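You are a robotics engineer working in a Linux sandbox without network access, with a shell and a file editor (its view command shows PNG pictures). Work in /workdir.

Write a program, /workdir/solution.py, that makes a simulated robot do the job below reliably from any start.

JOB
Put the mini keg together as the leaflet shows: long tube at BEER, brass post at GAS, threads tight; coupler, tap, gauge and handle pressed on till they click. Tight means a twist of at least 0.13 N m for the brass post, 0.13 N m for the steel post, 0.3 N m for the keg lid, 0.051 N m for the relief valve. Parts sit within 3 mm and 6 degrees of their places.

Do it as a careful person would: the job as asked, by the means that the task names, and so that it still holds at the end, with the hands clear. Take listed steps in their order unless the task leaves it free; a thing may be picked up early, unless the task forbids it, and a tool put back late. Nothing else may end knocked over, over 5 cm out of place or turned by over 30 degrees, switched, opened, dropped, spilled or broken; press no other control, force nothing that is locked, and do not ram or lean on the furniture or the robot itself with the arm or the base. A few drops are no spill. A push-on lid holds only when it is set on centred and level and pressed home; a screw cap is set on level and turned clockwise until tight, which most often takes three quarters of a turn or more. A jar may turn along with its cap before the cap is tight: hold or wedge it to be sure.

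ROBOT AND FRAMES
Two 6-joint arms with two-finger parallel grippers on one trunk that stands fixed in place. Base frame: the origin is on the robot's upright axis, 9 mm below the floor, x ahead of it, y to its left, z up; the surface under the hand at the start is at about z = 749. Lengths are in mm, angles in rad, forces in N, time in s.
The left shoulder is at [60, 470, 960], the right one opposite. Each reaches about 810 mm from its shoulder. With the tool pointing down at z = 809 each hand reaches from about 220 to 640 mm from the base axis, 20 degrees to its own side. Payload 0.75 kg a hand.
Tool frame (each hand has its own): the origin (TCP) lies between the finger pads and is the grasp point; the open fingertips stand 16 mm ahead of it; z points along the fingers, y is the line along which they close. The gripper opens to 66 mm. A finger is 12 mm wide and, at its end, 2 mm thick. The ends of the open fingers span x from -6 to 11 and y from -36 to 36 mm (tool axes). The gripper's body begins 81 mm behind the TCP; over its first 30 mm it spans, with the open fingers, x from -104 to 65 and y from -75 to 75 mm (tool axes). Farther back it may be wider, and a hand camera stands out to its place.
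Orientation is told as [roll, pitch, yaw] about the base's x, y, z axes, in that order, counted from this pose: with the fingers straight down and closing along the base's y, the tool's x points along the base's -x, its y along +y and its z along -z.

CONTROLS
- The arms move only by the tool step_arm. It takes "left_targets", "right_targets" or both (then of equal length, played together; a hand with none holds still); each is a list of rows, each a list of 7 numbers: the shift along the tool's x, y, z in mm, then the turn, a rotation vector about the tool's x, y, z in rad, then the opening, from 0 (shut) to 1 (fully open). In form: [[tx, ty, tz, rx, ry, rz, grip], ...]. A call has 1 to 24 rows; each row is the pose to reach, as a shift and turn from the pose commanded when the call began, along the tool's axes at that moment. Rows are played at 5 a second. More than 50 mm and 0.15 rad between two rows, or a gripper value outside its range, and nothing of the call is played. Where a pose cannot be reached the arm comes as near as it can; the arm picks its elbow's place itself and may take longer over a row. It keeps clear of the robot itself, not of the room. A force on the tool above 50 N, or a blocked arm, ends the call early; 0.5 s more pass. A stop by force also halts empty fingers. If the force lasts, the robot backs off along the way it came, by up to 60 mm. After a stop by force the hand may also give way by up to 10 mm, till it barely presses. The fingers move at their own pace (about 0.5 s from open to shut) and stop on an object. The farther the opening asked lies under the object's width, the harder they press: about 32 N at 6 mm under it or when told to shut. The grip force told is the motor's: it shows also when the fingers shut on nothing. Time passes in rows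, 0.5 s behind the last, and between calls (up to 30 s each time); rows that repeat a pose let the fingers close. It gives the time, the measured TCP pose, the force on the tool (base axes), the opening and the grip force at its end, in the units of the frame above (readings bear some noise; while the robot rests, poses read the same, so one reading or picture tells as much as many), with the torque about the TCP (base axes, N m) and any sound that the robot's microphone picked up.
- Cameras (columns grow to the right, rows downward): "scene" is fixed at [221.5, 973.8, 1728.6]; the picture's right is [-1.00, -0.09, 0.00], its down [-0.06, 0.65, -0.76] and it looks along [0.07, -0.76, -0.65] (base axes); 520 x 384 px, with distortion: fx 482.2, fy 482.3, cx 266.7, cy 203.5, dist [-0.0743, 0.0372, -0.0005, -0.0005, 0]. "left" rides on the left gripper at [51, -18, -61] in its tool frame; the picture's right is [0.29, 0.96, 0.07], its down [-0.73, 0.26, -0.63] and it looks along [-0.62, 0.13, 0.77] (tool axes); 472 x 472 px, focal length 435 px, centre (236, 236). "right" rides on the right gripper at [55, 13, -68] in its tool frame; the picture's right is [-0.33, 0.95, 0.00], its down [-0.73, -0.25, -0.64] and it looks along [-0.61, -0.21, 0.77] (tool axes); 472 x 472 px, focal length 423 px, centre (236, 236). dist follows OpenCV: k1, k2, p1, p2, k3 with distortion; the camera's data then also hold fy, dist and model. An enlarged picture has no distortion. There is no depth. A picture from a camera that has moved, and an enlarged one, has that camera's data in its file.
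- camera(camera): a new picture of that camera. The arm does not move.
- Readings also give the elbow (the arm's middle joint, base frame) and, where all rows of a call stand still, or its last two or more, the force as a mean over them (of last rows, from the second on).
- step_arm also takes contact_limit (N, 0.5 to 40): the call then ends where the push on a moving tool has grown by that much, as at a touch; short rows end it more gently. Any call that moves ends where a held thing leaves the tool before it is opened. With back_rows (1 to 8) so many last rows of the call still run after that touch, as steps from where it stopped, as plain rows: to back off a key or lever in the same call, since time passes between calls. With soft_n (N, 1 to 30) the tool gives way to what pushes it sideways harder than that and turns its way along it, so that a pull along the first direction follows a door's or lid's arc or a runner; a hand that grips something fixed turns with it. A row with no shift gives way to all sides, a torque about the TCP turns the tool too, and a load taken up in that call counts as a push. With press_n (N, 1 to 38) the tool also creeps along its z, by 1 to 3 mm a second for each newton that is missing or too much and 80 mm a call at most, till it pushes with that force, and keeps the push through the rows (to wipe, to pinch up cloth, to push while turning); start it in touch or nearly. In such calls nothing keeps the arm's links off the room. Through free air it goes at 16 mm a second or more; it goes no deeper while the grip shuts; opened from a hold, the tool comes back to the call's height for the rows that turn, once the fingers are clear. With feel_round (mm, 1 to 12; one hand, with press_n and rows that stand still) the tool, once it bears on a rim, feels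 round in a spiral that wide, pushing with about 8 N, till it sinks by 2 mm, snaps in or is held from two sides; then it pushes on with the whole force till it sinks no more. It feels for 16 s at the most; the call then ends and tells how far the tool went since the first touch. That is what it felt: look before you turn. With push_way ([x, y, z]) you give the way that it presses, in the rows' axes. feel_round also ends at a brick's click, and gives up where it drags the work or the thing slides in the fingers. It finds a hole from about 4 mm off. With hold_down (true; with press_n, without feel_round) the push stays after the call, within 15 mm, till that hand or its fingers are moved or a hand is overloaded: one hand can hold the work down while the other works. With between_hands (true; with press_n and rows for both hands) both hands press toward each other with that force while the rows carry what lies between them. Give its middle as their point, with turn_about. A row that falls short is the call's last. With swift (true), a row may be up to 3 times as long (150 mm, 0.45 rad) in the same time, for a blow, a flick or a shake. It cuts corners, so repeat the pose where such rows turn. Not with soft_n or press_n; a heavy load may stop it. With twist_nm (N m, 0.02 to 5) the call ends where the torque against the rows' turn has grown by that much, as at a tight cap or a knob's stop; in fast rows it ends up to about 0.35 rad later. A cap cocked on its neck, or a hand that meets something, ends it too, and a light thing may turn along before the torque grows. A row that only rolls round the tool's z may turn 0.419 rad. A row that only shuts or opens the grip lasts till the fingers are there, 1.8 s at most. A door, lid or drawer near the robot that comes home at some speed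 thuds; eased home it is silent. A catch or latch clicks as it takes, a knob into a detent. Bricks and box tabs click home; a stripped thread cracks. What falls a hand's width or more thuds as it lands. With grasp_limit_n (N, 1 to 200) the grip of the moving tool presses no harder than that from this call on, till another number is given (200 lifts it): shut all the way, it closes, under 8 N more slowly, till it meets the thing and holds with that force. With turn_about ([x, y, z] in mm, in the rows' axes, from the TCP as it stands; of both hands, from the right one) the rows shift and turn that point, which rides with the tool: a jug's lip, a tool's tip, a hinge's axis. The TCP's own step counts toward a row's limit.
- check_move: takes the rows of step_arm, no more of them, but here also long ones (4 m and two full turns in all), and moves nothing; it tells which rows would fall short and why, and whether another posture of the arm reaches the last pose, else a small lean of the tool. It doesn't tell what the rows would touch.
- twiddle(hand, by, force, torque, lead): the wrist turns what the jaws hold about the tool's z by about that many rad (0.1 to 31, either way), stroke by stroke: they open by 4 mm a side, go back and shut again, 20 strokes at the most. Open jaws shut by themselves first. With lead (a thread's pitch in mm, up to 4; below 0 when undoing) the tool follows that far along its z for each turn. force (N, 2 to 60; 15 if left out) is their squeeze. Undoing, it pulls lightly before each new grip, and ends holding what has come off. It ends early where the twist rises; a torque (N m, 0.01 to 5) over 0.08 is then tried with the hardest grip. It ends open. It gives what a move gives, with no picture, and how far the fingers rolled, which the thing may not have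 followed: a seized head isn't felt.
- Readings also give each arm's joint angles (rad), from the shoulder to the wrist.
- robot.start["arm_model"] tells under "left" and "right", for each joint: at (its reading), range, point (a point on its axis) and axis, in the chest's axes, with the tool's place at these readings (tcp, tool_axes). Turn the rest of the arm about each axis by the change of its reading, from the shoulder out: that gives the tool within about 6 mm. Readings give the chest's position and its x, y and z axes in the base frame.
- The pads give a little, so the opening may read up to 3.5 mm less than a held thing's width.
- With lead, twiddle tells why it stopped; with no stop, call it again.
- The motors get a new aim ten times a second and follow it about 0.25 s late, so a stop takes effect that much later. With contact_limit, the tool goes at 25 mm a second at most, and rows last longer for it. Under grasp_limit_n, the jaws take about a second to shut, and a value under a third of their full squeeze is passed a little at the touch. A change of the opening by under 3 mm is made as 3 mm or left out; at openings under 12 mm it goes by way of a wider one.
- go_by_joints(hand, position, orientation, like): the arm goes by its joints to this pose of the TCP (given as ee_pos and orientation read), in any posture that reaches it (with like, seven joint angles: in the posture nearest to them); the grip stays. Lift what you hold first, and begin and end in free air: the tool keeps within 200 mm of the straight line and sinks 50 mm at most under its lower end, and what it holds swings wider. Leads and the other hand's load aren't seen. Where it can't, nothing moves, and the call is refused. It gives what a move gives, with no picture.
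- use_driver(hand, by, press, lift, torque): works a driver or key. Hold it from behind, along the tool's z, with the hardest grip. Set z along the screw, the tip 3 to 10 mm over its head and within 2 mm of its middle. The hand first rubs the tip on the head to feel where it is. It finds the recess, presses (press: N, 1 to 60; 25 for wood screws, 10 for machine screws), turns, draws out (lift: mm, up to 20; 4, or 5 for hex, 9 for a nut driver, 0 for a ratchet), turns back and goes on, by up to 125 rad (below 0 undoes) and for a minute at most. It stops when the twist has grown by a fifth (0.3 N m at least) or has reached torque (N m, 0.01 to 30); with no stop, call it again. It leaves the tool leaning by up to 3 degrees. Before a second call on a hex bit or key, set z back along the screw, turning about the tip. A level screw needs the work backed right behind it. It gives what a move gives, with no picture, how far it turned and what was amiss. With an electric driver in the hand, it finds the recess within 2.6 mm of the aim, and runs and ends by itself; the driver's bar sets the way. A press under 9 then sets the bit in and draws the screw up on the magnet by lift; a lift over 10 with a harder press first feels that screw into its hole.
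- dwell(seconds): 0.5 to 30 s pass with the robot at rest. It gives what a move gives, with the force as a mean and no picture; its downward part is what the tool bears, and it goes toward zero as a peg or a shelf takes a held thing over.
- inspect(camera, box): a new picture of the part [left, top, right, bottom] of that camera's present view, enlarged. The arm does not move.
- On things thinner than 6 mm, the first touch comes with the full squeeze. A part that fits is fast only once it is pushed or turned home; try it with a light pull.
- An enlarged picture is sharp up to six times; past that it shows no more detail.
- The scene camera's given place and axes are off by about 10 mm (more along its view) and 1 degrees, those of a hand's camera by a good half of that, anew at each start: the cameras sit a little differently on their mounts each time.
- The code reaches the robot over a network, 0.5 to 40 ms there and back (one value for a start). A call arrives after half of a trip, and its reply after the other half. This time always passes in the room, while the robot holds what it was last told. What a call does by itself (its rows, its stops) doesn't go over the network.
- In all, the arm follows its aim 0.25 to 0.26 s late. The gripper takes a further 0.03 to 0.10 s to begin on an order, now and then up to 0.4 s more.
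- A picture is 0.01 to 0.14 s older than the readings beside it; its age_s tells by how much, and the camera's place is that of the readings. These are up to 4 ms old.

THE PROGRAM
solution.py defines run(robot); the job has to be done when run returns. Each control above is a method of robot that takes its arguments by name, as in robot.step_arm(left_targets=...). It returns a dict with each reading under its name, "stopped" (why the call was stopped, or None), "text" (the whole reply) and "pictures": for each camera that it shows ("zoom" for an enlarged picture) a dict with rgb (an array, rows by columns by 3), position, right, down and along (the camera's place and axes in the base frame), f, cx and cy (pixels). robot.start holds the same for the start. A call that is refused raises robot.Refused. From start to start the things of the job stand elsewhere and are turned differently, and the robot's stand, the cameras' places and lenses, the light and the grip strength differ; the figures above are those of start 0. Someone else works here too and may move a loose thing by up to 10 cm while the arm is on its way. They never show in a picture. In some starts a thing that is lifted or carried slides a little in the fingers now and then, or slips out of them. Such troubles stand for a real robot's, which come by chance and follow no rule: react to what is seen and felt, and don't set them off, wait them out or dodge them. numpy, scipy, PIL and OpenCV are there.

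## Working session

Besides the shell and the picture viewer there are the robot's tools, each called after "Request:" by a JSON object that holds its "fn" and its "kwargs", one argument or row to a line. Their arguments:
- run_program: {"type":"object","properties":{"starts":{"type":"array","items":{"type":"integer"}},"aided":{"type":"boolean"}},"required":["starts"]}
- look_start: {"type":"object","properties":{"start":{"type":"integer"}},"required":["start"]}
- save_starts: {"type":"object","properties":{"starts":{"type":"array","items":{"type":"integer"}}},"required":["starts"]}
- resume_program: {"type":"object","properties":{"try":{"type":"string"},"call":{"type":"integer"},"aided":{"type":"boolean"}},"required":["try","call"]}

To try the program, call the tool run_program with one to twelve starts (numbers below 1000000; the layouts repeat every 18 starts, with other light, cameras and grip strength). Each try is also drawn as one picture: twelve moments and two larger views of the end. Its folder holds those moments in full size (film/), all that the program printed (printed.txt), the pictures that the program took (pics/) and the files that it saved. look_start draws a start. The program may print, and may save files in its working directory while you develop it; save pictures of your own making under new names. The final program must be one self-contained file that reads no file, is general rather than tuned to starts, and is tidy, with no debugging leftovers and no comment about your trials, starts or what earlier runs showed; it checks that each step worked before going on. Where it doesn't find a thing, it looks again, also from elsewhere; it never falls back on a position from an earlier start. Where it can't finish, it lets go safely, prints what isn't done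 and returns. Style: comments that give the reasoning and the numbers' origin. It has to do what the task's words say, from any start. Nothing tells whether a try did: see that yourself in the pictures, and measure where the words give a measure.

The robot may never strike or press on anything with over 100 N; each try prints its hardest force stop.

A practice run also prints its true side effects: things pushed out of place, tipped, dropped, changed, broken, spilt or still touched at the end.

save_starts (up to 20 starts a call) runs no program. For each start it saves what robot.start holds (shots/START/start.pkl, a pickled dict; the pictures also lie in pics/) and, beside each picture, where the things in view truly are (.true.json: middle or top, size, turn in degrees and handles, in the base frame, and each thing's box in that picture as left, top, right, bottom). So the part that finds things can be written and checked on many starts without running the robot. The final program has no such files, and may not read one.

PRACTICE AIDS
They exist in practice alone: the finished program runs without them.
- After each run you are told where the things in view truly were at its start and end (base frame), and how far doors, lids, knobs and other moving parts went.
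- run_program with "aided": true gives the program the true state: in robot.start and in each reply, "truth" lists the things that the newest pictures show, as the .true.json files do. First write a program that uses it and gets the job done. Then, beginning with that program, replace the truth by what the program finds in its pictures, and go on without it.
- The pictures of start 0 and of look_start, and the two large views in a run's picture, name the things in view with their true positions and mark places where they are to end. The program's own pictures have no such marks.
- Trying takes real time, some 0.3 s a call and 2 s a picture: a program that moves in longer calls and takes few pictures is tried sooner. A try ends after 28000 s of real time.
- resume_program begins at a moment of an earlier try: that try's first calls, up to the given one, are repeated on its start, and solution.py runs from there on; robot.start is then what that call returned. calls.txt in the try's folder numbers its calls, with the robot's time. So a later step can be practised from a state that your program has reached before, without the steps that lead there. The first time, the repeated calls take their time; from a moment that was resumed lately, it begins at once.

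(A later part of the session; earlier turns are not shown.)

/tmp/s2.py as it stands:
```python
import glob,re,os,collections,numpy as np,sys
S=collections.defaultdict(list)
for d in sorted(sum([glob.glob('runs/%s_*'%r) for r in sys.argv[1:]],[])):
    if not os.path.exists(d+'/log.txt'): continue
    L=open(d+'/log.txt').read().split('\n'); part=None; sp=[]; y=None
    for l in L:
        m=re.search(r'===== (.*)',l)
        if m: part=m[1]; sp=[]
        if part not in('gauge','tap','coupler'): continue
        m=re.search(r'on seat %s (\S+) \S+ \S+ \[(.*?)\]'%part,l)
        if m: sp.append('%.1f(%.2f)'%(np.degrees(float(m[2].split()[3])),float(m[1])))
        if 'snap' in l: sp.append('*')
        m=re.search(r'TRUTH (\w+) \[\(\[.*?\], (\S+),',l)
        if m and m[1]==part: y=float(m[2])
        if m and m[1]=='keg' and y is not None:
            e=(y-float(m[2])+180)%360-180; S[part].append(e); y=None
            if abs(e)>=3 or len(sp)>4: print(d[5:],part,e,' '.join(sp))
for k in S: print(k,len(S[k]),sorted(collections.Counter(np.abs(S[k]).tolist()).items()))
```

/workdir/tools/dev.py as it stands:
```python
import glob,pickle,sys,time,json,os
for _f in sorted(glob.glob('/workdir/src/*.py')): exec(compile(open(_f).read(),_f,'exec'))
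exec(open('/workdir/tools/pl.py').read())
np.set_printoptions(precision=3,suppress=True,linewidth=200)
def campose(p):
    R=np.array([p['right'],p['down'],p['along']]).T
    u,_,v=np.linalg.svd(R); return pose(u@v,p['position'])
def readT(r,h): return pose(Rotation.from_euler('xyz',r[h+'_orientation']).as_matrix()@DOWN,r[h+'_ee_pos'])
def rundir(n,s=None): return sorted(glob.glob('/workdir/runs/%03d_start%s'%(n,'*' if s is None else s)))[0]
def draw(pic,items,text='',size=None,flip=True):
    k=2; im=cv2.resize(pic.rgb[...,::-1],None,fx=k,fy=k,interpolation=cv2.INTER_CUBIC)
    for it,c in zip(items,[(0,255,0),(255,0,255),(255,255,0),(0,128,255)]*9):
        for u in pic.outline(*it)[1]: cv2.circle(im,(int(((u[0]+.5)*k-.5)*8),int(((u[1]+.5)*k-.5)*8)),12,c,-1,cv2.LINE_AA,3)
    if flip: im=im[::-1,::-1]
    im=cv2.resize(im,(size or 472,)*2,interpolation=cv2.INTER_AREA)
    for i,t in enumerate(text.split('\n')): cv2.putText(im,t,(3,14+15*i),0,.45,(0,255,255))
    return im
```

Request:
{"fn": "run_program", "kwargs": {
  "starts": [112,115,116,117,118,119,120,121,122,123,124,125],
  "aided": true
}}

```text
start 112: the program ran to its end; ended at 2500 s after 1674 calls; force stops 0; side effects: none; picture: runs/066_start112/film.png
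truly, at the start (base frame, mm): mini keg middle [507.0, 42.0, 814.0], turned -4.0 degrees; short gas tube middle [546.0, 306.0, 754.0], turned -67.0 degrees; poppet middle [493.0, 278.0, 768.0], turned -135.0 degrees; long dip tube middle [463.0, 382.0, 809.0], turned -6.0 degrees; poppet middle [508.0, 226.0, 768.0], turned 69.0 degrees; lid seal middle [487.0, -159.0, 751.0], turned -88.0 degrees; brass post middle [400.0, 331.0, 742.0], turned 146.0 degrees; gas coupler middle [459.0, -402.0, 744.0], turned -2.0 degrees; steel post middle [326.0, 141.0, 742.0], turned -68.0 degrees; beer tap middle [581.0, -227.0, 741.0], turned 83.0 degrees; keg lid middle [289.0, 404.0, 744.0], turned 165.0 degrees; relief valve middle [437.0, 480.0, 741.0], turned 175.0 degrees; pressure gauge middle [565.0, -409.0, 740.0], turned -141.0 degrees; tap handle middle [413.0, -266.0, 741.0], turned -58.0 degrees; drying board middle [489.0, -228.0, 741.0], turned -88.0 degrees; tube rack middle [486.0, 302.0, 746.0], turned -74.0 degrees
truly, at the end (base frame, mm): mini keg middle [289.0, -60.0, 814.0], turned -4.0 degrees; short gas tube middle [224.0, -55.0, 869.0], turned 7.0 degrees; poppet middle [353.0, -65.0, 900.0], turned -140.0 degrees; long dip tube middle [353.0, -64.0, 819.0], turned -27.0 degrees; poppet middle [224.0, -55.0, 900.0], turned 48.0 degrees; lid seal middle [289.0, -60.0, 881.0], turned -63.0 degrees; brass post middle [224.0, -55.0, 898.0], turned -67.0 degrees; gas coupler middle [224.0, -62.0, 923.0], turned -4.0 degrees; steel post middle [354.0, -64.0, 898.0], turned -156.0 degrees; beer tap middle [353.0, -81.0, 923.0], turned -4.0 degrees; keg lid middle [289.0, -60.0, 896.0], turned 104.0 degrees; relief valve middle [289.0, -60.0, 914.0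], turned 10.0 degrees; pressure gauge middle [224.0, -55.0, 968.0], turned -4.0 degrees; tap handle middle [354.0, -64.0, 972.0], turned -101.0 degrees; tube rack middle [485.0, 302.0, 746.0], turned -75.0 degrees; drying board middle [489.0, -228.0, 741.0], turned -88.0 degrees
DONE
calls 1674 clock 2500.2 cpu 355 wall 3240

start 115: the program ran to its end; ended at 2075 s after 1551 calls; force stops 0; side effects: none; picture: runs/066_start115/film.png
truly, at the start (base frame, mm): mini keg middle [319.0, 37.0, 825.0], turned -175.0 degrees; short gas tube middle [326.0, 323.0, 760.0], turned 88.0 degrees; poppet middle [557.0, 260.0, 775.0], turned 30.0 degrees; long dip tube middle [535.0, 376.0, 819.0], turned -54.0 degrees; poppet middle [568.0, 203.0, 775.0], turned -33.0 degrees; lid seal middle [486.0, -172.0, 757.0], turned -75.0 degrees; brass post middle [372.0, 235.0, 753.0], turned -105.0 degrees; gas coupler middle [567.0, 59.0, 749.0], turned 173.0 degrees; steel post middle [432.0, 257.0, 747.0], turned -74.0 degrees; beer tap middle [317.0, -358.0, 746.0], turned 79.0 degrees; keg lid middle [316.0, 408.0, 748.0], turned -104.0 degrees; relief valve middle [324.0, 239.0, 745.0], turned -104.0 degrees; pressure gauge middle [415.0, -196.0, 745.0], turned -71.0 degrees; tap handle middle [415.0, -137.0, 746.0], turned 72.0 degrees; tube rack middle [552.0, 287.0, 751.0], turned -79.0 degrees; drying board middle [505.0, -244.0, 746.0], turned -75.0 degrees
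truly, at the end (base frame, mm): mini keg middle [316.0, 41.0, 825.0], turned -176.0 degrees; short gas tube middle [386.0, 45.0, 885.0], turned 109.0 degrees; poppet middle [387.0, 45.0, 918.0], turned 20.0 degrees; long dip tube middle [246.0, 36.0, 830.0], turned -94.0 degrees; poppet middle [247.0, 36.0, 918.0], turned -105.0 degrees; lid seal middle [317.0, 41.0, 898.0], turned -118.0 degrees; brass post middle [386.0, 46.0, 916.0], turned 104.0 degrees; gas coupler middle [386.0, 53.0, 944.0], turned -176.0 degrees; steel post middle [246.0, 36.0, 916.0], turned -152.0 degrees; beer tap middle [244.0, 54.0, 944.0], turned -175.0 degrees; keg lid middle [316.0, 41.0, 914.0], turned 55.0 degrees; relief valve middle [316.0, 41.0, 934.0], turned -127.0 degrees; pressure gauge middle [386.0, 46.0, 992.0], turned -176.0 degrees; tap handle middle [246.0, 36.0, 997.0], turned -57.0 degrees; tube rack middle [550.0, 287.0, 751.0], turned -80.0 degrees; drying board middle [505.0, -244.0, 746.0], turned -75.0 degrees
DONE
calls 1551 clock 2074.9 cpu 237 wall 2856

start 116: the program ran to its end; ended at 2243 s after 1598 calls; force stops 0; side effects: none; picture: runs/066_start116/film.png
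truly, at the start (base frame, mm): mini keg middle [425.0, -139.0, 815.0], turned 12.0 degrees; short gas tube middle [660.0, 63.0, 756.0], turned -74.0 degrees; long dip tube middle [562.0, 210.0, 810.0], turned -108.0 degrees; lid seal middle [411.0, -343.0, 753.0], turned -105.0 degrees; brass post middle [297.0, -19.0, 744.0], turned 100.0 degrees; gas coupler middle [489.0, -357.0, 746.0], turned -112.0 degrees; steel post middle [389.0, 76.0, 744.0], turned -150.0 degrees; beer tap middle [462.0, -498.0, 743.0], turned -23.0 degrees; keg lid middle [410.0, 276.0, 745.0], turned -97.0 degrees; relief valve middle [292.0, 93.0, 743.0], turned 34.0 degrees; pressure gauge middle [246.0, -586.0, 742.0], turned 53.0 degrees; tap handle middle [409.0, -557.0, 743.0], turned -43.0 degrees; drying board middle [393.0, -408.0, 743.0], turned -105.0 degrees; tube rack middle [499.0, 157.0, 748.0], turned -140.0 degrees
truly, at the end (base frame, mm): mini keg middle [276.0, -88.0, 815.0], turned 14.0 degrees; gas coupler middle [215.0, -109.0, 923.0], turned 14.0 degrees; steel post middle [338.0, -72.0, 898.0], turned -167.0 degrees; beer tap middle [342.0, -88.0, 923.0], turned 15.0 degrees; keg lid middle [276.0, -88.0, 896.0], turned -114.0 degrees; relief valve middle [276.0, -88.0, 914.0], turned -131.0 degrees; pressure gauge middle [213.0, -103.0, 966.0], turned 14.0 degrees; tap handle middle [338.0, -72.0, 971.0], turned -38.0 degrees; drying board middle [393.0, -408.0, 743.0], turned -105.0 degrees; mini keg leaflet middle [654.0, -538.0, 874.0], turned -100.0 degrees
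DONE
calls 1598 clock 2243.4 cpu 349 wall 3045

start 117: the program ran to its end; ended at 2309 s after 1650 calls; force stops 0; side effects: none; picture: runs/066_start117/film.png
truly, at the start (base frame, mm): mini keg middle [515.0, -3.0, 830.0], turned -101.0 degrees; short gas tube middle [732.0, 255.0, 769.0], turned 118.0 degrees; poppet middle [516.0, 197.0, 783.0], turned -76.0 degrees; long dip tube middle [538.0, 304.0, 825.0], turned -127.0 degrees; poppet middle [505.0, 144.0, 783.0], turned 30.0 degrees; lid seal middle [522.0, -236.0, 766.0], turned -75.0 degrees; brass post middle [427.0, 120.0, 757.0], turned -178.0 degrees; gas coupler middle [359.0, 112.0, 759.0], turned -18.0 degrees; steel post middle [379.0, 181.0, 757.0], turned -120.0 degrees; beer tap middle [384.0, -252.0, 756.0], turned 18.0 degrees; keg lid middle [411.0, 425.0, 759.0], turned 110.0 degrees; relief valve middle [294.0, 35.0, 756.0], turned -143.0 degrees; pressure gauge middle [290.0, -74.0, 755.0], turned -125.0 degrees; tap handle middle [368.0, -328.0, 756.0], turned -101.0 degrees; tube rack middle [521.0, 222.0, 761.0], turned -102.0 degrees; drying board middle [540.0, -303.0, 756.0], turned -75.0 degrees
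truly, at the end (base frame, mm): mini keg middle [332.0, -17.0, 830.0], turned -101.0 degrees; short gas tube middle [344.0, 47.0, 886.0], turned 42.0 degrees; poppet middle [345.0, 47.0, 917.0], turned -85.0 degrees; long dip tube middle [319.0, -81.0, 835.0], turned -49.0 degrees; poppet middle [319.0, -82.0, 917.0], turned 30.0 degrees; lid seal middle [332.0, -18.0, 898.0], turned -68.0 degrees; brass post middle [344.0, 48.0, 915.0], turned -144.0 degrees; gas coupler middle [337.0, 49.0, 941.0], turned -100.0 degrees; steel post middle [320.0, -81.0, 915.0], turned -69.0 degrees; beer tap middle [303.0, -78.0, 941.0], turned -101.0 degrees; keg lid middle [332.0, -17.0, 913.0], turned -32.0 degrees; relief valve middle [332.0, -17.0, 932.0], turned 17.0 degrees; pressure gauge middle [344.0, 48.0, 986.0], turned -101.0 degrees; tap handle middle [320.0, -81.0, 991.0], turned -47.0 degrees; drying board middle [540.0, -303.0, 756.0], turned -75.0 degrees; tube rack middle [518.0, 221.0, 761.0], turned -102.0 degrees
DONE
calls 1650 clock 2308.7 cpu 274 wall 2982

start 118: the program ran to its end; ended at 2055 s after 1471 calls; force stops 0; side effects: none; picture: runs/066_start118/film.png
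truly, at the start (base frame, mm): mini keg middle [551.0, 38.0, 819.0], turned -84.0 degrees; short gas tube middle [654.0, 258.0, 756.0], turned 96.0 degrees; poppet middle [475.0, 321.0, 771.0], turned -2.0 degrees; long dip tube middle [434.0, 428.0, 814.0], turned 130.0 degrees; poppet middle [495.0, 268.0, 771.0], turned 150.0 degrees; lid seal middle [561.0, -157.0, 753.0], turned -79.0 degrees; brass post middle [294.0, 98.0, 744.0], turned 99.0 degrees; gas coupler middle [342.0, -303.0, 745.0], turned 148.0 degrees; steel post middle [409.0, 164.0, 744.0], turned 109.0 degrees; beer tap middle [492.0, -304.0, 743.0], turned -74.0 degrees; keg lid middle [331.0, 321.0, 745.0], turned 20.0 degrees; relief valve middle [355.0, 242.0, 742.0], turned 115.0 degrees; pressure gauge middle [355.0, -193.0, 741.0], turned 164.0 degrees; tap handle middle [397.0, -86.0, 743.0], turned -59.0 degrees; tube rack middle [465.0, 345.0, 748.0], turned -69.0 degrees
truly, at the end (base frame, mm): mini keg middle [320.0, 18.0, 819.0], turned -88.0 degrees; short gas tube middle [318.0, 86.0, 878.0], turned 23.0 degrees; poppet middle [318.0, 86.0, 910.0], turned 0.0 degrees; long dip tube middle [322.0, -51.0, 824.0], turned -152.0 degrees; poppet middle [323.0, -51.0, 910.0], turned 153.0 degrees; brass post middle [318.0, 86.0, 908.0], turned 90.0 degrees; gas coupler middle [311.0, 86.0, 935.0], turned -89.0 degrees; steel post middle [322.0, -51.0, 908.0], turned -60.0 degrees; beer tap middle [305.0, -51.0, 935.0], turned -89.0 degrees; keg lid middle [320.0, 18.0, 906.0], turned -13.0 degrees; relief valve middle [320.0, 18.0, 925.0], turned -122.0 degrees; pressure gauge middle [318.0, 86.0, 982.0], turned -89.0 degrees; tap handle middle [322.0, -51.0, 987.0], turned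 -66.0 degrees; tube rack middle [463.0, 346.0, 748.0], turned -70.0 degrees
DONE
calls 1471 clock 2054.9 cpu 242 wall 2605

start 119: the program ran to its end; ended at 2286 s after 1635 calls; force stops 0; side effects: none; picture: runs/066_start119/film.png
truly, at the start (base frame, mm): mini keg middle [480.0, -27.0, 813.0], turned -145.0 degrees; short gas tube middle [420.0, 235.0, 754.0], turned -51.0 degrees; poppet middle [648.0, 229.0, 767.0], turned -158.0 degrees; long dip tube middle [674.0, 333.0, 808.0], turned -27.0 degrees; poppet middle [635.0, 176.0, 767.0], turned 71.0 degrees; lid seal middle [569.0, -192.0, 751.0], turned -93.0 degrees; brass post middle [424.0, 183.0, 742.0], turned 9.0 degrees; gas coupler middle [433.0, -195.0, 743.0], turned -5.0 degrees; steel post middle [530.0, 343.0, 747.0], turned 139.0 degrees; beer tap middle [330.0, -250.0, 741.0], turned -31.0 degrees; keg lid middle [545.0, 205.0, 743.0], turned -72.0 degrees; pressure gauge middle [484.0, -280.0, 740.0], turned -101.0 degrees; tap handle middle [383.0, -337.0, 741.0], turned -138.0 degrees; drying board middle [565.0, -260.0, 741.0], turned -93.0 degrees
truly, at the end (base frame, mm): mini keg middle [375.0, 33.0, 813.0], turned -106.0 degrees; short gas tube middle [393.0, 95.0, 868.0], turned 149.0 degrees; poppet middle [358.0, -29.0, 898.0], turned -124.0 degrees; long dip tube middle [358.0, -29.0, 818.0], turned -6.0 degrees; poppet middle [393.0, 94.0, 898.0], turned -4.0 degrees; lid seal middle [375.0, 33.0, 880.0], turned -97.0 degrees; brass post middle [392.0, 95.0, 896.0], turned 160.0 degrees; gas coupler middle [385.0, 97.0, 921.0], turned -106.0 degrees; steel post middle [358.0, -29.0, 896.0], turned -60.0 degrees; beer tap middle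 [342.0, -25.0, 921.0], turned -104.0 degrees; keg lid middle [375.0, 33.0, 894.0], turned -91.0 degrees; pressure gauge middle [392.0, 95.0, 965.0], turned -105.0 degrees; tap handle middle [358.0, -29.0, 970.0], turned 170.0 degrees
DONE
calls 1635 clock 2286.3 cpu 259 wall 3138

start 120: the program ran to its end; ended at 2225 s after 1524 calls; force stops 0; side effects: none; picture: runs/066_start120/film.png
truly, at the start (base frame, mm): mini keg middle [384.0, -101.0, 819.0], turned 55.0 degrees; short gas tube middle [558.0, 210.0, 759.0], turned -65.0 degrees; poppet middle [461.0, 186.0, 773.0], turned 15.0 degrees; long dip tube middle [443.0, 293.0, 814.0], turned -152.0 degrees; poppet middle [470.0, 132.0, 773.0], turned -146.0 degrees; lid seal middle [501.0, -263.0, 756.0], turned -89.0 degrees; brass post middle [440.0, 415.0, 747.0], turned -178.0 degrees; gas coupler middle [614.0, 4.0, 749.0], turned 2.0 degrees; steel post middle [303.0, 91.0, 747.0], turned -178.0 degrees; beer tap middle [418.0, -463.0, 746.0], turned -27.0 degrees; keg lid middle [316.0, 194.0, 749.0], turned -114.0 degrees; relief valve middle [357.0, 100.0, 746.0], turned 27.0 degrees; pressure gauge middle [577.0, -267.0, 745.0], turned 41.0 degrees; tap handle middle [401.0, -384.0, 746.0], turned -137.0 degrees; drying board middle [502.0, -332.0, 746.0], turned -89.0 degrees; tube rack middle [457.0, 210.0, 751.0], turned -80.0 degrees
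truly, at the end (base frame, mm): mini keg middle [287.0, -98.0, 819.0], turned 26.0 degrees; short gas tube middle [228.0, -127.0, 875.0], turned -51.0 degrees; poppet middle [229.0, -127.0, 906.0], turned -62.0 degrees; long dip tube middle [346.0, -70.0, 824.0], turned -170.0 degrees; poppet middle [346.0, -70.0, 906.0], turned -59.0 degrees; lid seal middle [286.0, -98.0, 887.0], turned -80.0 degrees; brass post middle [228.0, -127.0, 904.0], turned -70.0 degrees; gas coupler middle [231.0, -133.0, 930.0], turned 27.0 degrees; steel post middle [345.0, -69.0, 904.0], turned -55.0 degrees; beer tap middle [353.0, -84.0, 930.0], turned 25.0 degrees; keg lid middle [287.0, -98.0, 902.0], turned -77.0 degrees; relief valve middle [287.0, -98.0, 921.0], turned 8.0 degrees; pressure gauge middle [228.0, -127.0, 974.0], turned 26.0 degrees; tap handle middle [345.0, -69.0, 979.0], turned -87.0 degrees; drying board middle [502.0, -332.0, 746.0], turned -89.0 degrees; tube rack middle [456.0, 211.0, 751.0], turned -80.0 degrees
DONE
calls 1524 clock 2225.1 cpu 365 wall 3039

start 121: the program ran to its end; ended at 2525 s after 1801 calls; force stops 0; side effects: none; picture: runs/066_start121/film.png
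truly, at the start (base frame, mm): mini keg middle [500.0, -13.0, 820.0], turned -86.0 degrees; short gas tube middle [559.0, 367.0, 761.0], turned -42.0 degrees; poppet middle [546.0, 193.0, 775.0], turned -139.0 degrees; long dip tube middle [537.0, 299.0, 815.0], turned 98.0 degrees; poppet middle [550.0, 141.0, 775.0], turned -53.0 degrees; lid seal middle [508.0, -264.0, 759.0], turned -86.0 degrees; brass post middle [470.0, 130.0, 749.0], turned -62.0 degrees; gas coupler middle [404.0, -179.0, 751.0], turned -76.0 degrees; steel post middle [444.0, 244.0, 749.0], turned -141.0 degrees; beer tap middle [323.0, -319.0, 749.0], turned 77.0 degrees; keg lid middle [366.0, 159.0, 751.0], turned -62.0 degrees; relief valve middle [318.0, -1.0, 748.0], turned -163.0 degrees; pressure gauge middle [566.0, -160.0, 748.0], turned -54.0 degrees; tap handle middle [604.0, -290.0, 749.0], turned 9.0 degrees; tube rack middle [544.0, 217.0, 753.0], turned -85.0 degrees; drying board middle [512.0, -331.0, 748.0], turned -86.0 degrees
truly, at the end (base frame, mm): mini keg middle [330.0, -32.0, 820.0], turned -92.0 degrees; poppet middle [328.0, -95.0, 904.0], turned -157.0 degrees; poppet middle [333.0, 31.0, 904.0], turned -121.0 degrees; lid seal middle [331.0, -32.0, 885.0], turned -104.0 degrees; brass post middle [332.0, 32.0, 902.0], turned 141.0 degrees; gas coupler middle [325.0, 32.0, 926.0], turned -92.0 degrees; steel post middle [328.0, -95.0, 902.0], turned -142.0 degrees; beer tap middle [312.0, -95.0, 926.0], turned -92.0 degrees; keg lid middle [330.0, -32.0, 900.0], turned 102.0 degrees; relief valve middle [330.0, -32.0, 918.0], turned -61.0 degrees; pressure gauge middle [332.0, 32.0, 970.0], turned -93.0 degrees; tap handle middle [328.0, -95.0, 975.0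], turned -54.0 degrees; drying board middle [512.0, -331.0, 748.0], turned -86.0 degrees
DONE
calls 1801 clock 2524.6 cpu 337 wall 3210

start 122: the program ran to its end; ended at 2216 s after 1544 calls; force stops 0; side effects: none; picture: runs/066_start122/film.png
truly, at the start (base frame, mm): mini keg middle [474.0, -4.0, 823.0], turned 145.0 degrees; short gas tube middle [696.0, 150.0, 757.0], turned 121.0 degrees; poppet middle [529.0, 264.0, 772.0], turned -90.0 degrees; long dip tube middle [549.0, 382.0, 817.0], turned 147.0 degrees; poppet middle [519.0, 205.0, 772.0], turned -149.0 degrees; lid seal middle [607.0, -226.0, 754.0], turned -92.0 degrees; brass post middle [301.0, 129.0, 744.0], turned 137.0 degrees; gas coupler middle [474.0, -229.0, 746.0], turned 128.0 degrees; steel post middle [341.0, 238.0, 744.0], turned 140.0 degrees; beer tap middle [393.0, -279.0, 743.0], turned 172.0 degrees; keg lid middle [373.0, 434.0, 745.0], turned 124.0 degrees; relief valve middle [415.0, 152.0, 742.0], turned 162.0 degrees; pressure gauge middle [381.0, -363.0, 742.0], turned -86.0 degrees; tap handle middle [630.0, -115.0, 743.0], turned 113.0 degrees; drying board middle [605.0, -302.0, 743.0], turned -92.0 degrees; tube rack middle [533.0, 291.0, 748.0], turned -100.0 degrees
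truly, at the end (base frame, mm): mini keg middle [365.0, -46.0, 823.0], turned 115.0 degrees; short gas tube middle [396.0, -111.0, 884.0], turned 157.0 degrees; poppet middle [335.0, 19.0, 917.0], turned -94.0 degrees; poppet middle [395.0, -111.0, 917.0], turned 162.0 degrees; lid seal middle [366.0, -46.0, 897.0], turned -74.0 degrees; brass post middle [395.0, -111.0, 915.0], turned 163.0 degrees; gas coupler middle [402.0, -107.0, 943.0], turned 116.0 degrees; steel post middle [335.0, 19.0, 915.0], turned 103.0 degrees; beer tap middle [351.0, 26.0, 943.0], turned 115.0 degrees; keg lid middle [365.0, -46.0, 913.0], turned 13.0 degrees; relief valve middle [365.0, -46.0, 933.0], turned -70.0 degrees; pressure gauge middle [395.0, -111.0, 992.0], turned 115.0 degrees; tap handle middle [335.0, 19.0, 997.0], turned 167.0 degrees; tube rack middle [530.0, 291.0, 748.0], turned -100.0 degrees
DONE
calls 1544 clock 2216.1 cpu 266 wall 2884

start 123: the program ran to its end; ended at 2129 s after 1512 calls; force stops 0; side effects: none; picture: runs/066_start123/film.png
truly, at the start (base frame, mm): mini keg middle [473.0, 62.0, 821.0], turned -8.0 degrees; short gas tube middle [631.0, 314.0, 759.0], turned -110.0 degrees; poppet middle [513.0, 311.0, 773.0], turned 12.0 degrees; long dip tube middle [513.0, 424.0, 816.0], turned -59.0 degrees; poppet middle [513.0, 254.0, 773.0], turned -123.0 degrees; lid seal middle [408.0, -233.0, 756.0], turned -71.0 degrees; brass post middle [437.0, 374.0, 746.0], turned -4.0 degrees; gas coupler middle [323.0, 54.0, 748.0], turned 179.0 degrees; steel post middle [320.0, 127.0, 746.0], turned -78.0 degrees; beer tap middle [307.0, -80.0, 745.0], turned 152.0 degrees; keg lid middle [283.0, 402.0, 747.0],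 turned -110.0 degrees; relief valve middle [263.0, 313.0, 744.0], turned -70.0 degrees; pressure gauge middle [449.0, -339.0, 754.0], turned 74.0 degrees; tap handle middle [536.0, -101.0, 745.0], turned -127.0 degrees; drying board middle [431.0, -302.0, 745.0], turned -71.0 degrees; tube rack middle [513.0, 337.0, 750.0], turned -90.0 degrees
truly, at the end (base frame, mm): mini keg middle [298.0, 106.0, 821.0], turned -22.0 degrees; short gas tube middle [236.0, 132.0, 879.0], turned 179.0 degrees; poppet middle [361.0, 80.0, 911.0], turned -12.0 degrees; long dip tube middle [361.0, 80.0, 826.0], turned -97.0 degrees; poppet middle [236.0, 131.0, 911.0], turned -165.0 degrees; lid seal middle [299.0, 106.0, 891.0], turned -170.0 degrees; brass post middle [235.0, 132.0, 909.0], turned 8.0 degrees; gas coupler middle [232.0, 125.0, 935.0], turned -24.0 degrees; steel post middle [361.0, 81.0, 909.0], turned -83.0 degrees; beer tap middle [354.0, 65.0, 935.0], turned -22.0 degrees; keg lid middle [298.0, 106.0, 907.0], turned 50.0 degrees; relief valve middle [298.0, 106.0, 926.0], turned -148.0 degrees; pressure gauge middle [235.0, 132.0, 982.0], turned -22.0 degrees; tap handle middle [361.0, 81.0, 987.0], turned -44.0 degrees; drying board middle [431.0, -302.0, 745.0], turned -71.0 degrees; tube rack middle [511.0, 337.0, 750.0], turned -91.0 degrees
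DONE
calls 1512 clock 2129.1 cpu 246 wall 2891

start 124: the program ran to its end; ended at 2402 s after 1647 calls; force stops 0; side effects: none; picture: runs/066_start124/film.png
truly, at the start (base frame, mm): mini keg middle [439.0, -92.0, 820.0], turned 65.0 degrees; short gas tube middle [624.0, 132.0, 762.0], turned 104.0 degrees; poppet middle [485.0, 219.0, 776.0], turned -142.0 degrees; long dip tube middle [481.0, 325.0, 816.0], turned -169.0 degrees; poppet middle [488.0, 166.0, 776.0], turned -42.0 degrees; lid seal middle [450.0, -287.0, 759.0], turned -95.0 degrees; brass post middle [347.0, 156.0, 750.0], turned 33.0 degrees; gas coupler middle [327.0, -268.0, 752.0], turned -104.0 degrees; steel post middle [453.0, 100.0, 750.0], turned -164.0 degrees; beer tap middle [557.0, -360.0, 749.0], turned -36.0 degrees; keg lid middle [258.0, 311.0, 751.0], turned -162.0 degrees; relief valve middle [297.0, 40.0, 748.0], turned -52.0 degrees; pressure gauge middle [249.0, -250.0, 748.0], turned 82.0 degrees; tap handle middle [406.0, -517.0, 749.0], turned -41.0 degrees; drying board middle [443.0, -354.0, 749.0], turned -95.0 degrees; tube rack middle [484.0, 243.0, 754.0], turned -87.0 degrees
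truly, at the end (base frame, mm): mini keg middle [283.0, -24.0, 820.0], turned 62.0 degrees; short gas tube middle [253.0, -80.0, 875.0], turned 154.0 degrees; poppet middle [312.0, 31.0, 905.0], turned -122.0 degrees; long dip tube middle [313.0, 32.0, 825.0], turned 142.0 degrees; poppet middle [253.0, -80.0, 905.0], turned 35.0 degrees; brass post middle [253.0, -80.0, 903.0], turned 27.0 degrees; gas coupler middle [259.0, -83.0, 928.0], turned 62.0 degrees; steel post middle [313.0, 33.0, 903.0], turned -78.0 degrees; beer tap middle [328.0, 26.0, 928.0], turned 65.0 degrees; keg lid middle [283.0, -24.0, 901.0], turned -79.0 degrees; relief valve middle [283.0, -24.0, 919.0], turned 89.0 degrees; pressure gauge middle [253.0, -80.0, 972.0], turned 61.0 degrees; tap handle middle [313.0, 33.0, 976.0], turned -151.0 degrees; drying board middle [443.0, -354.0, 749.0], turned -95.0 degrees; tube rack middle [483.0, 246.0, 754.0], turned -88.0 degrees
DONE
calls 1647 clock 2401.6 cpu 287 wall 3099

start 125: the program ran to its end; ended at 2563 s after 1815 calls; force stops 0; side effects: none; picture: runs/066_start125/film.png
truly, at the start (base frame, mm): mini keg middle [486.0, -59.0, 816.0], turned -70.0 degrees; short gas tube middle [453.0, 255.0, 757.0], turned 21.0 degrees; poppet middle [378.0, 196.0, 770.0], turned 7.0 degrees; long dip tube middle [336.0, 295.0, 811.0], turned 180.0 degrees; poppet middle [399.0, 147.0, 770.0], turned 92.0 degrees; lid seal middle [587.0, -281.0, 754.0], turned -37.0 degrees; brass post middle [409.0, 42.0, 745.0], turned -149.0 degrees; gas coupler middle [606.0, -158.0, 746.0], turned -20.0 degrees; steel post middle [358.0, 88.0, 745.0], turned -123.0 degrees; beer tap middle [391.0, -204.0, 744.0],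 turned 134.0 degrees; keg lid middle [204.0, 123.0, 746.0], turned 102.0 degrees; relief valve middle [602.0, 85.0, 743.0], turned -101.0 degrees; pressure gauge middle [475.0, -359.0, 743.0], turned -161.0 degrees; tap handle middle [493.0, -314.0, 744.0], turned -135.0 degrees; tube rack middle [368.0, 218.0, 748.0], turned -67.0 degrees; drying board middle [641.0, -322.0, 744.0], turned -37.0 degrees
truly, at the end (base frame, mm): mini keg middle [342.0, -51.0, 816.0], turned -77.0 degrees; poppet middle [329.0, 12.0, 901.0], turned 86.0 degrees; long dip tube middle [357.0, -114.0, 821.0], turned -178.0 degrees; poppet middle [356.0, -114.0, 901.0], turned 95.0 degrees; brass post middle [328.0, 12.0, 900.0], turned -176.0 degrees; gas coupler middle [322.0, 10.0, 925.0], turned -77.0 degrees; steel post middle [356.0, -114.0, 900.0], turned 173.0 degrees; beer tap middle [340.0, -117.0, 925.0], turned -78.0 degrees; keg lid middle [342.0, -51.0, 898.0], turned 168.0 degrees; relief valve middle [342.0, -51.0, 916.0], turned 148.0 degrees; pressure gauge middle [328.0, 12.0, 969.0], turned -77.0 degrees; tap handle middle [356.0, -114.0, 974.0], turned -85.0 degrees; tube rack middle [366.0, 221.0, 748.0], turned -67.0 degrees
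DONE
calls 1813 clock 2562.6 cpu 388 wall 3278
```

```bash
cd /workdir && cp old/final_v2.py solution.py; tools/TT 066 | cut -c1-220; python3 /tmp/s2.py 066; sed -i "s/sorted(glob.glob('runs\/06\[1\]_\*').*):$/sorted(sum([glob.glob('runs\/%s_*'%r) for r in __import__('sys').argv[1:]],[])):/" /tmp/s.py; python3 /tmp/s.py 066
```

```text
== 112: [long tube] #336 second view|[long tube] #344 second view|

== 115: 
== 116: 
== 117: [long tube] #334 second view|[long tube] #350 second view|[long tube] #366 second view|[long tube] #373 second view|[long tube] #383 second view|

== 118: [long tube] #306 second view|[long tube] #316 second view|

== 119: [long tube] #239 second view|[long tube] #248 second view|[short tube] #303 second view|[short tube] #313 second view|[poppet ] #409 second view|

== 120: [long tube] #237 second view|[long tube] #245 second view|[long tube] #261 second view|

== 121: [brass post] #554 !steel post is no longer where it was |[coupler ] #1317 >> row 6 (right hand): SLIP|

== 122: [long tube] #245 second view|[long tube] #257 second view|

== 123: [long tube] #290 second view|[long tube] #298 second view|[short tube] #350 second view|[brass post] #501 second view|

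== 124: [] #180 >> step_arm None {'left hand out of reach, approached as far as t|[] #211 !valve is no longer where it was |[long tube] #368 second view|[long tube] #378 second view|

== 125: [long tube] #297 second view|[long tube] #313 second view|[lid ] #882 !left REFUSED |[lid ] #902 !left REFUSED |[lid ] #915 TROUBLE no grasp brings the lid to its place |[lid ] #1118 !lid does not go on |

066_start117 coupler 1.0 -105.7(0.63) -3.2(0.57) 0.9(0.60) * 0.9(0.59)
066_start121 coupler 0.0 17.1(0.08) -8.7(0.09) -104.2(0.57) -0.5(0.60) * -0.4(0.58)
066_start124 tap 3.0 91.4(0.55) 2.3(0.51) * 2.2(0.54)
coupler 12 [(0.0, 8), (1.0, 3), (2.0, 1)]
tap 12 [(0.0, 6), (1.0, 4), (2.0, 1), (3.0, 1)]
gauge 12 [(0.0, 9), (1.0, 3)]
('coupler', 'beyond') 12 [-3.037 -0.9   -0.414 -0.135  0.125]
('coupler', 'drop') 12 [-0.117 -0.083  0.587  1.244  1.351]
('coupler', 'haul dz') 107 [0.157 0.823 1.905 3.869 5.029]
('coupler', 'haul fz') 107 [-3.9  -2.84 -1.2   0.24  0.9 ]
('coupler', 'haul lagz') 107 [0.    0.001 0.004 0.007 0.011]
('coupler', 'home') 12 [16.026 16.091 16.203 16.283 16.407]
('coupler', 'loose') 27 [17.052 17.245 17.368 17.477 32.604]
('coupler', 'lowf') 12 [0.7  1.01 1.65 2.5  2.9 ]
('coupler', 'release') 12 [17.288 17.35  17.849 18.603 18.684]
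('coupler', 'spin') 12 [0.003 0.006 0.018 0.027 0.028]
('gauge', 'beyond') 12 [-3.221 -1.969 -0.287  0.438  0.951]
('gauge', 'drop') 12 [-0.29  -0.06   0.921  1.3    1.597]
('gauge', 'haul dz') 66 [0.027 0.725 1.772 3.192 4.307]
('gauge', 'haul fz') 66 [-3.9  -3.3  -1.3   0.65  3.4 ]
('gauge', 'haul lagz') 66 [0.    0.001 0.004 0.008 0.009]
('gauge', 'home') 12 [58.67  58.7   58.99  59.299 59.472]
('gauge', 'loose') 22 [59.863 59.898 60.226 60.442 60.474]
('gauge', 'lowf') 12 [0.4  0.8  1.55 2.48 4.6 ]
('gauge', 'release') 12 [60.136 60.152 61.05  61.527 61.814]
('gauge', 'spin') 12 [0.001 0.003 0.01  0.026 0.036]
('handle', 'beyond') 12 [-1.583  0.014  1.747  3.378  4.825]
('handle', 'drop') 12 [-0.422 -0.284  0.101  0.574  0.619]
('handle', 'home') 12 [58.843 58.901 59.034 59.22  59.495]
('handle', 'loose') 12 [60.092 60.124 60.366 60.617 60.806]
('handle', 'lowf') 12 [1.2  1.4  3.15 5.29 6.3 ]
('handle', 'release') 12 [60.161 60.215 60.45  60.848 60.989]
('handle', 'spin') 12 [1.042 1.102 1.834 2.888 3.139]
('tap', 'beyond') 12 [-2.008 -0.68  -0.257  0.233  0.329]
('tap', 'drop') 12 [-0.257 -0.086  0.382  1.202  1.294]
('tap', 'haul dz') 40 [0.152 0.723 1.494 2.884 4.29 ]
('tap', 'haul fz') 40 [-4.2  -2.7  -1.65 -0.06  1.4 ]
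('tap', 'haul lagz') 40 [0.    0.001 0.004 0.007 0.009]
('tap', 'home') 12 [16.037 16.075 16.186 16.22  16.351]
('tap', 'loose') 19 [17.115 17.14  17.27  17.374 17.397]
('tap', 'lowf') 12 [0.8  1.31 1.8  4.37 7.7 ]
('tap', 'release') 12 [17.073 17.238 17.652 18.324 18.665]
('tap', 'spin') 12 [0.001 0.004 0.011 0.032 0.039]
```

```bash
cd /workdir; tools/L 066 125 868 1150 | grep -vE "  keg |   aim |^#[0-9]+ +(long tube|short tube|poppet|valve|tap|gauge|coupler|handle) " | head -130
```

```text
#873 examine lid 0.45 [0.85 0.46 0.99] [-0.43 0.30 0.75] [0.01 0.00 1.]
#873 plan lid left 4.17 True tilt 0.69 57.08 [302.60 -26.30 891.46] 1.0
#878 relook 0.78 228.99 [-0.80 -0.43 0.23 -0.00 0.01 0.]
#880 aim [0.01 0.96 -0.10]
#882 aim [-0.38 -0.46 0.09]
#882 REFUSED go_by_joints [0.83 0.64 0. 1.96 -2.24 -0.95 0.72]
#882 TROUBLE the left arm was refused a move: it found no way there; nothing moved 
#889 keg 0.81 290.95 [-0.02 -0.10 0.]
#889 stand [300. -20. 880.78] 0.0 0.19 0.24 []
#894 examine lid 0.46 [0.83 0.46 0.99] [0.66 0.14 -0.37] [0.01 0.01 1.]
#894 plan lid left 7.24 True tilt 0.69 57.08 [303.33 -26.15 891.46] 1.0
#900 relook 0.77 228.98 [-0.55 -0.03 0.27 -0.00 0.01 0.]
#902 aim [0.01 -0.10 -0.01]
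#902 REFUSED go_by_joints [0.83 0.64 0. 1.97 -2.24 -0.95 0.72]
#902 TROUBLE the left arm was refused a move: it found no way there; nothing moved 
#909 keg 0.70 282.94 [0.17 -0.12 -0.]
#909 stand [300. -20. 880.78] 0.0 0.19 0.24 []
#915 examine lid 0.44 [0.77 0.44 0.99] [0.88 0.22 -0.68] [0.01 0.02 1.]
#915 TROUBLE no grasp brings the lid to its place 
#919 keg 0.70 275.99 [0.28 -0.10 -0.00]
#919 stand [340. -40. 880.78] 0.0 2.07 4.97 []
#919 drag keg right [37.24 -13.09 0. 0. 0. 0.] 3 3 tilt 0.17
#921 keg 0.77 271.21 [-0.00 0.48 0.00]
#923 aim [0.00 0.57 1.14]
#925 aim [0.29 -0.39 -0.38]
#926 in [-0.61 -0.31 -0.47]
#929 squeeze keg 46.5 46.61 [0.61 -0.31 2.62]
#930 haul [-2.01 -3.96 2.03 -0.01 0.00 0.00] [-3.4 -8.5 -13.8]
#931 haul [-0.83 -3.78 3.38 -0.00 0.00 0.00] [-0.9 -2. -12.8]
#932 haul [-1.83 -4.71 5.39 0.00 -0.00 0.] [-2.9 -5.1 -14.2]
#938 keg 0.82 296.54 [-0.03 -0.01 -0.]
#938 stand [340. -40. 880.78] 0.0 1.85 1.90 []
#943 examine lid 0.47 [0.84 0.47 0.99] [0.11 -0.38 0.59] [0.00 0.01 1.]
#943 plan lid left 3.29 True tilt 0.34 57.08 [339.64 -45.84 891.46] 1.0
#946 relook 0.71 245.20 [-1.05 0.66 -0.15 -0.00 -0.00 -0.00]
#948 aim [-0.04 0.93 0.05]
#950 aim [0.39 -0.51 -0.14]
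#951 in [0.16 -0.26 -0.20]
#953 squeeze lid 55.3 57.08 [0.19 0.19 0.00]
#961 keg 0.45 237.18 [-0.63 0.04 0.04]
#961 keg 0.28 236.70 [0.52 -0.03 -0.05]
#961 keg 0.43 243.01 [-0.63 0.04 0.04]
#961 keg 0.16 224.82 [-0.62 0.04 -0.32]
#961 keg 0.13 230.70 [0.38 -0.24 -0.50]
#961 keg 0.05 266.15 [-0.63 0.02 -0.77]
#961 keg 0.05 259.18 [-0.63 0.02 -0.87]
#961 keg 0.02 290.12 [-0.63 0.03 -1.15]
#961 in hand 0.59 328.75 0.98 [-0.71 0.50 0.77 -0.00 0.00 -0.] [-0.89 0.17 37.15]
#961 sits [0.64 37.15 0.01 -2.92]
#963 aim [-0.44 0.81 -2.03]
#965 aim [0.84 -0.13 -0.74]
#967 aim [-0.24 0.33 0.25]
#969 aim [0.17 -0.56 0.16]
#971 aim [-0.34 0.09 0.15]
#975 keg 0.48 155.39 [1.28 -0.05 -0.01]
#975 keg 0.51 153.14 [2.79 1.21 -0.04]
#975 keg 0.22 153.33 [1.13 -0.19 0.18]
#975 keg 0.24 139.33 [1.12 -0.20 -0.31]
#975 keg 0.12 134.32 [1.14 -0.19 -0.57]
#975 keg 0.05 165.24 [1.12 -0.20 -0.74]
#975 keg 0.04 184.75 [1.10 -0.22 -0.94]
#975 keg 0.03 216.08 [1.12 -0.19 -1.13]
#975 in hand 0.51 347.52 0.97 [0.28 0.07 0.38 -0.00 -0.01 -0.] [0.07 -2.95 20.35]
#975 sits [2.98 20.35 0.01 -2.83]
#977 aim [0.22 1.05 -1.53]
#979 aim [-0.04 0.1 -0.43]
#983 keg 0.54 154.11 [0.60 0.41 -0.00]
#983 in hand 0.55 352.70 0.99 [0.23 -0.12 -0.96 0.01 0.00 -0.00] [0.28 -0.51 18.45]
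#983 sits [0.59 18.45 0.01 -2.87]
#984 lower [-2.44 -1.95 0.93] 3.27 [4.2 -9.7 -1.5]
#985 lower [-2.40 -2.51 -0.27] -1.06 [2.7 -10.9 -0.3]
#986 lower [-2.37 -2.46 -0.27] -3.06 [2.4 -11.4 -0.4]
#987 lower [-2.33 -2.49 -0.26] -5.06 [3.9 -10.5 1.5]
#988 lower [-2.24 -2.72 -0.48] -7.06 [-3. 1.2 10.1]
#992 keg 0.44 140.80 [-1.81 -1.70 0.03]
#992 keg 0.45 144.93 [-0.26 -0.44 0.00]
#992 keg 0.21 134.27 [-1.85 -1.76 0.22]
#992 keg 0.19 121.03 [-1.85 -1.78 -0.29]
#992 keg 0.08 117.27 [-1.84 -1.76 -0.52]
#992 keg 0.03 129.36 [-1.83 -1.76 -0.71]
#992 keg 0.02 141.64 [-1.84 -1.76 -0.90]
#992 keg 0.00 171.13 [-1.83 -1.76 -1.12]
#992 in hand 0.52 350.53 0.98 [-0.25 0.28 1.19 0.00 -0.00 0.] [1.15 -2.67 11.09]
#992 sits [2.96 11.09 0.01 -2.89]
#997 keg 0.39 217.97 [-0.33 5.60 0.03]
#997 keg 0.27 215.91 [-0.33 5.59 -0.08]
#997 keg 0.34 219.28 [-0.36 5.60 0.04]
#997 keg 0.16 204.05 [-0.95 4.95 -0.34]
#997 keg 0.09 189.27 [-0.53 3.88 -0.55]
#997 keg 0.10 227.43 [-1.6 4.62 -0.77]
#997 keg 0.08 232.55 [-2.14 3.85 -0.95]
#997 keg 0.07 258.68 [-1.58 4.63 -1.11]
#997 in hand 0.57 350.16 0.98 [-0.05 -0.13 -0.67 -0.01 0.00 -0.] [4.51 -0.81 24.49]
#997 sits [4.83 24.49 0.01 -2.92]
#999 aim [0.05 0.40 -1.98]
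#1001 aim [-0.19 0.59 0.20]
#1003 aim [0.24 0.35 -0.19]
#1005 aim [-0.29 -0.66 0.31]
#1007 aim [0.27 0.45 0.10]
#1011 keg 0.5 156.81 [1.97 1.81 -0.03]
#1011 keg 0.32 153.50 [0.22 0.29 -0.09]
#1011 keg 0.20 157.74 [0.16 0.23 0.19]
#1011 keg 0.24 143.15 [0.17 0.24 -0.30]
#1011 keg 0.10 141.20 [0.18 0.24 -0.56]
#1011 keg 0.05 167.02 [0.17 0.23 -0.73]
#1011 keg 0.04 192.66 [0.15 0.21 -0.95]
#1011 keg 0.03 224.04 [0.16 0.24 -1.13]
#1011 in hand 0.53 352.66 0.99 [0.52 -0.27 -0.80 0.01 -0.00 -0.] [1.13 -1.60 19.13]
#1011 sits [1.99 19.13 0.01 -2.84]
#1013 aim [0.26 0.55 -2.97]
#1015 aim [-0.06 0.49 1.03]
#1017 aim [-0.71 -0.21 0.84]
#1019 aim [-0.10 -0.23 0.42]
#1023 keg 0.51 159.03 [1.10 0.88 -0.01]
#1023 keg 0.48 157.12 [1.10 0.87 -0.01]
#1023 keg 0.37 166.71 [-1.73 -1.46 0.03]
#1023 keg 0.22 141.24 [-1.8 -1.55 -0.31]
#1023 keg 0.11 136.35 [-1.79 -1.55 -0.52]
#1023 keg 0.03 176.54 [-1.79 -1.54 -0.75]
#1023 keg 0.03 191.52 [-1.78 -1.52 -0.93]
#1023 keg 0.03 222.22 [-1.82 -1.56 -1.11]
#1023 in hand 0.54 352.68 0.99 [-0.07 0.04 0.08 -0.00 0.00 0.] [0.60 -1.50 20.31]
#1023 sits [1.68 20.31 0.00 -2.86]
#1025 aim [0.17 0.45 -1.38]
#1027 aim [-0.43 0.09 -1.09]
#1029 aim [0.23 0.50 -0.09]
#1031 aim [-0.07 0.22 0.21]
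#1035 keg 0.51 158.39 [0.19 0.16 0.]
#1035 keg 0.25 155.98 [0.26 0.20 -0.14]
#1035 keg 0.38 167.15 [-2.66 -0.70 0.04]
```

```bash
cd /workdir; cmp solution.py old/final_v2.py && echo "solution = final_v2"; python3 tools/pics.py 066:125 4 340 972-975 989-992 1020-1023 -o; tools/L 066 125 1035 1175 | grep -E "sits|TROUBLE|plan|lower|on seat" | head -50
```

```text
solution = final_v2
12
#1035 sits [0.23 20.01 0.00 -2.87]
#1036 lower [0.00 -0.35 5.96] 4.86 [0.7 -0.8 2.2]
#1037 lower [0.78 -2.26 5.65] 0.0 [2.1 -1.9 10.4]
#1039 lower [-0.10 -0.8 6.96] 6.97 [4.2 -7.3 -0.9]
#1040 lower [-0.2 -0.57 6.06] 1.96 [3.8 -6.8 0.4]
#1042 lower [-0.41 -0.34 8.17] 7.47 [3.8 -6.5 -1.7]
#1043 lower [-0.19 -1.10 5.86] 2.47 [-0.9 -0.2 3.7]
#1045 lower [-0.79 -0.19 6.96] 7.37 [3.8 -7. -2.6]
#1046 lower [-0.14 -0.49 5.65] 1.96 [-1.7 2.6 3.3]
#1051 sits [1.34 19.36 0.01 -2.87]
#1061 sits [0.61 21.3 0.02 -2.87]
#1062 lower [0.21 -1.14 7.80] 6.19 [-3.7 6.5 -0.5]
#1063 lower [0.35 -2.55 7.08] 1.19 [1.5 -2.1 13.5]
#1065 lower [-0.37 -0.22 12.52] 10.01 [4.5 -6. -1.6]
#1066 lower [-0.27 -0.13 10.71] 8.01 [3.9 -6.5 -0.5]
#1067 lower [-0.03 -0.70 10.21] 6.01 [2.6 -4.8 -2.]
#1068 lower [-0.54 -0.54 7.60] 4.01 [3.6 -8.4 1.7]
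#1070 lower [0.02 0.2 10.00] 11.01 [-0.7 -0.2 0.]
#1071 lower [0.64 -0.80 7.39] 5.00 [0.3 -0.7 4.3]
#1073 lower [-0.11 -0.38 9.62] 5.52 [3.5 -6.1 -1.3]
#1074 lower [-0.07 -0.89 7.51] 3.52 [3.9 -6.8 1.5]
#1079 sits [1.49 26.61 0.01 -2.86]
#1087 sits [0.86 18.18 0.03 -2.89]
#1088 lower [1.49 -0.46 6.68] 2.98 [3.7 -6.3 1.7]
#1089 lower [1.48 -0.44 6.88] 0.98 [6. -6.3 1.9]
#1090 lower [1.37 -1.05 6.09] -1.01 [2.1 -0.9 8.5]
#1092 lower [-1.12 -0.92 7.89] 8.80 [-1.3 -0.4 0.]
#1093 lower [0.70 -2.14 5.97] 2.89 [0.9 -0.7 8.7]
#1095 lower [-0.28 -0.85 7.88] 6.57 [3.2 -6.6 -2.]
#1096 lower [-0.35 -0.91 6.07] 1.57 [3.3 -6.9 1.]
#1098 lower [1.13 -0.07 8.89] 6.99 [3.1 -6.4 -0.6]
#1099 lower [-0.49 -1.59 5.98] 1.99 [1. 0. 7.3]
#1104 sits [1.99 22.46 0.01 -2.86]
#1118 sits [0.18 21.86 0.02 -2.88]
#1118 TROUBLE the lid does not go on 
#1123 plan lid left 0.95 True tilt 0.33 55.3 [340.50 -39.20 891.46] 1.0
#1130 sits [1.79 32.32 0.02 2.87]
#1140 sits [1.31 19.91 0.01 2.88]
#1154 sits [0.35 19.67 0.00 2.87]
#1155 lower [-0.84 -0.48 5.32] 4.52 [0.6 -0.1 0.2]
#1156 lower [-0.71 -0.53 0.40] 0.0 [0.1 -1.3 2.]
#1157 lower [-0.61 -0.67 0.30] -2.0 [0.5 -0.5 12.6]
#1161 sits [1.80 11.4 0.01 2.87]
#1173 on seat lid 0.56 511.9 0.99 [0.31 10.91 0.01 2.87]
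```

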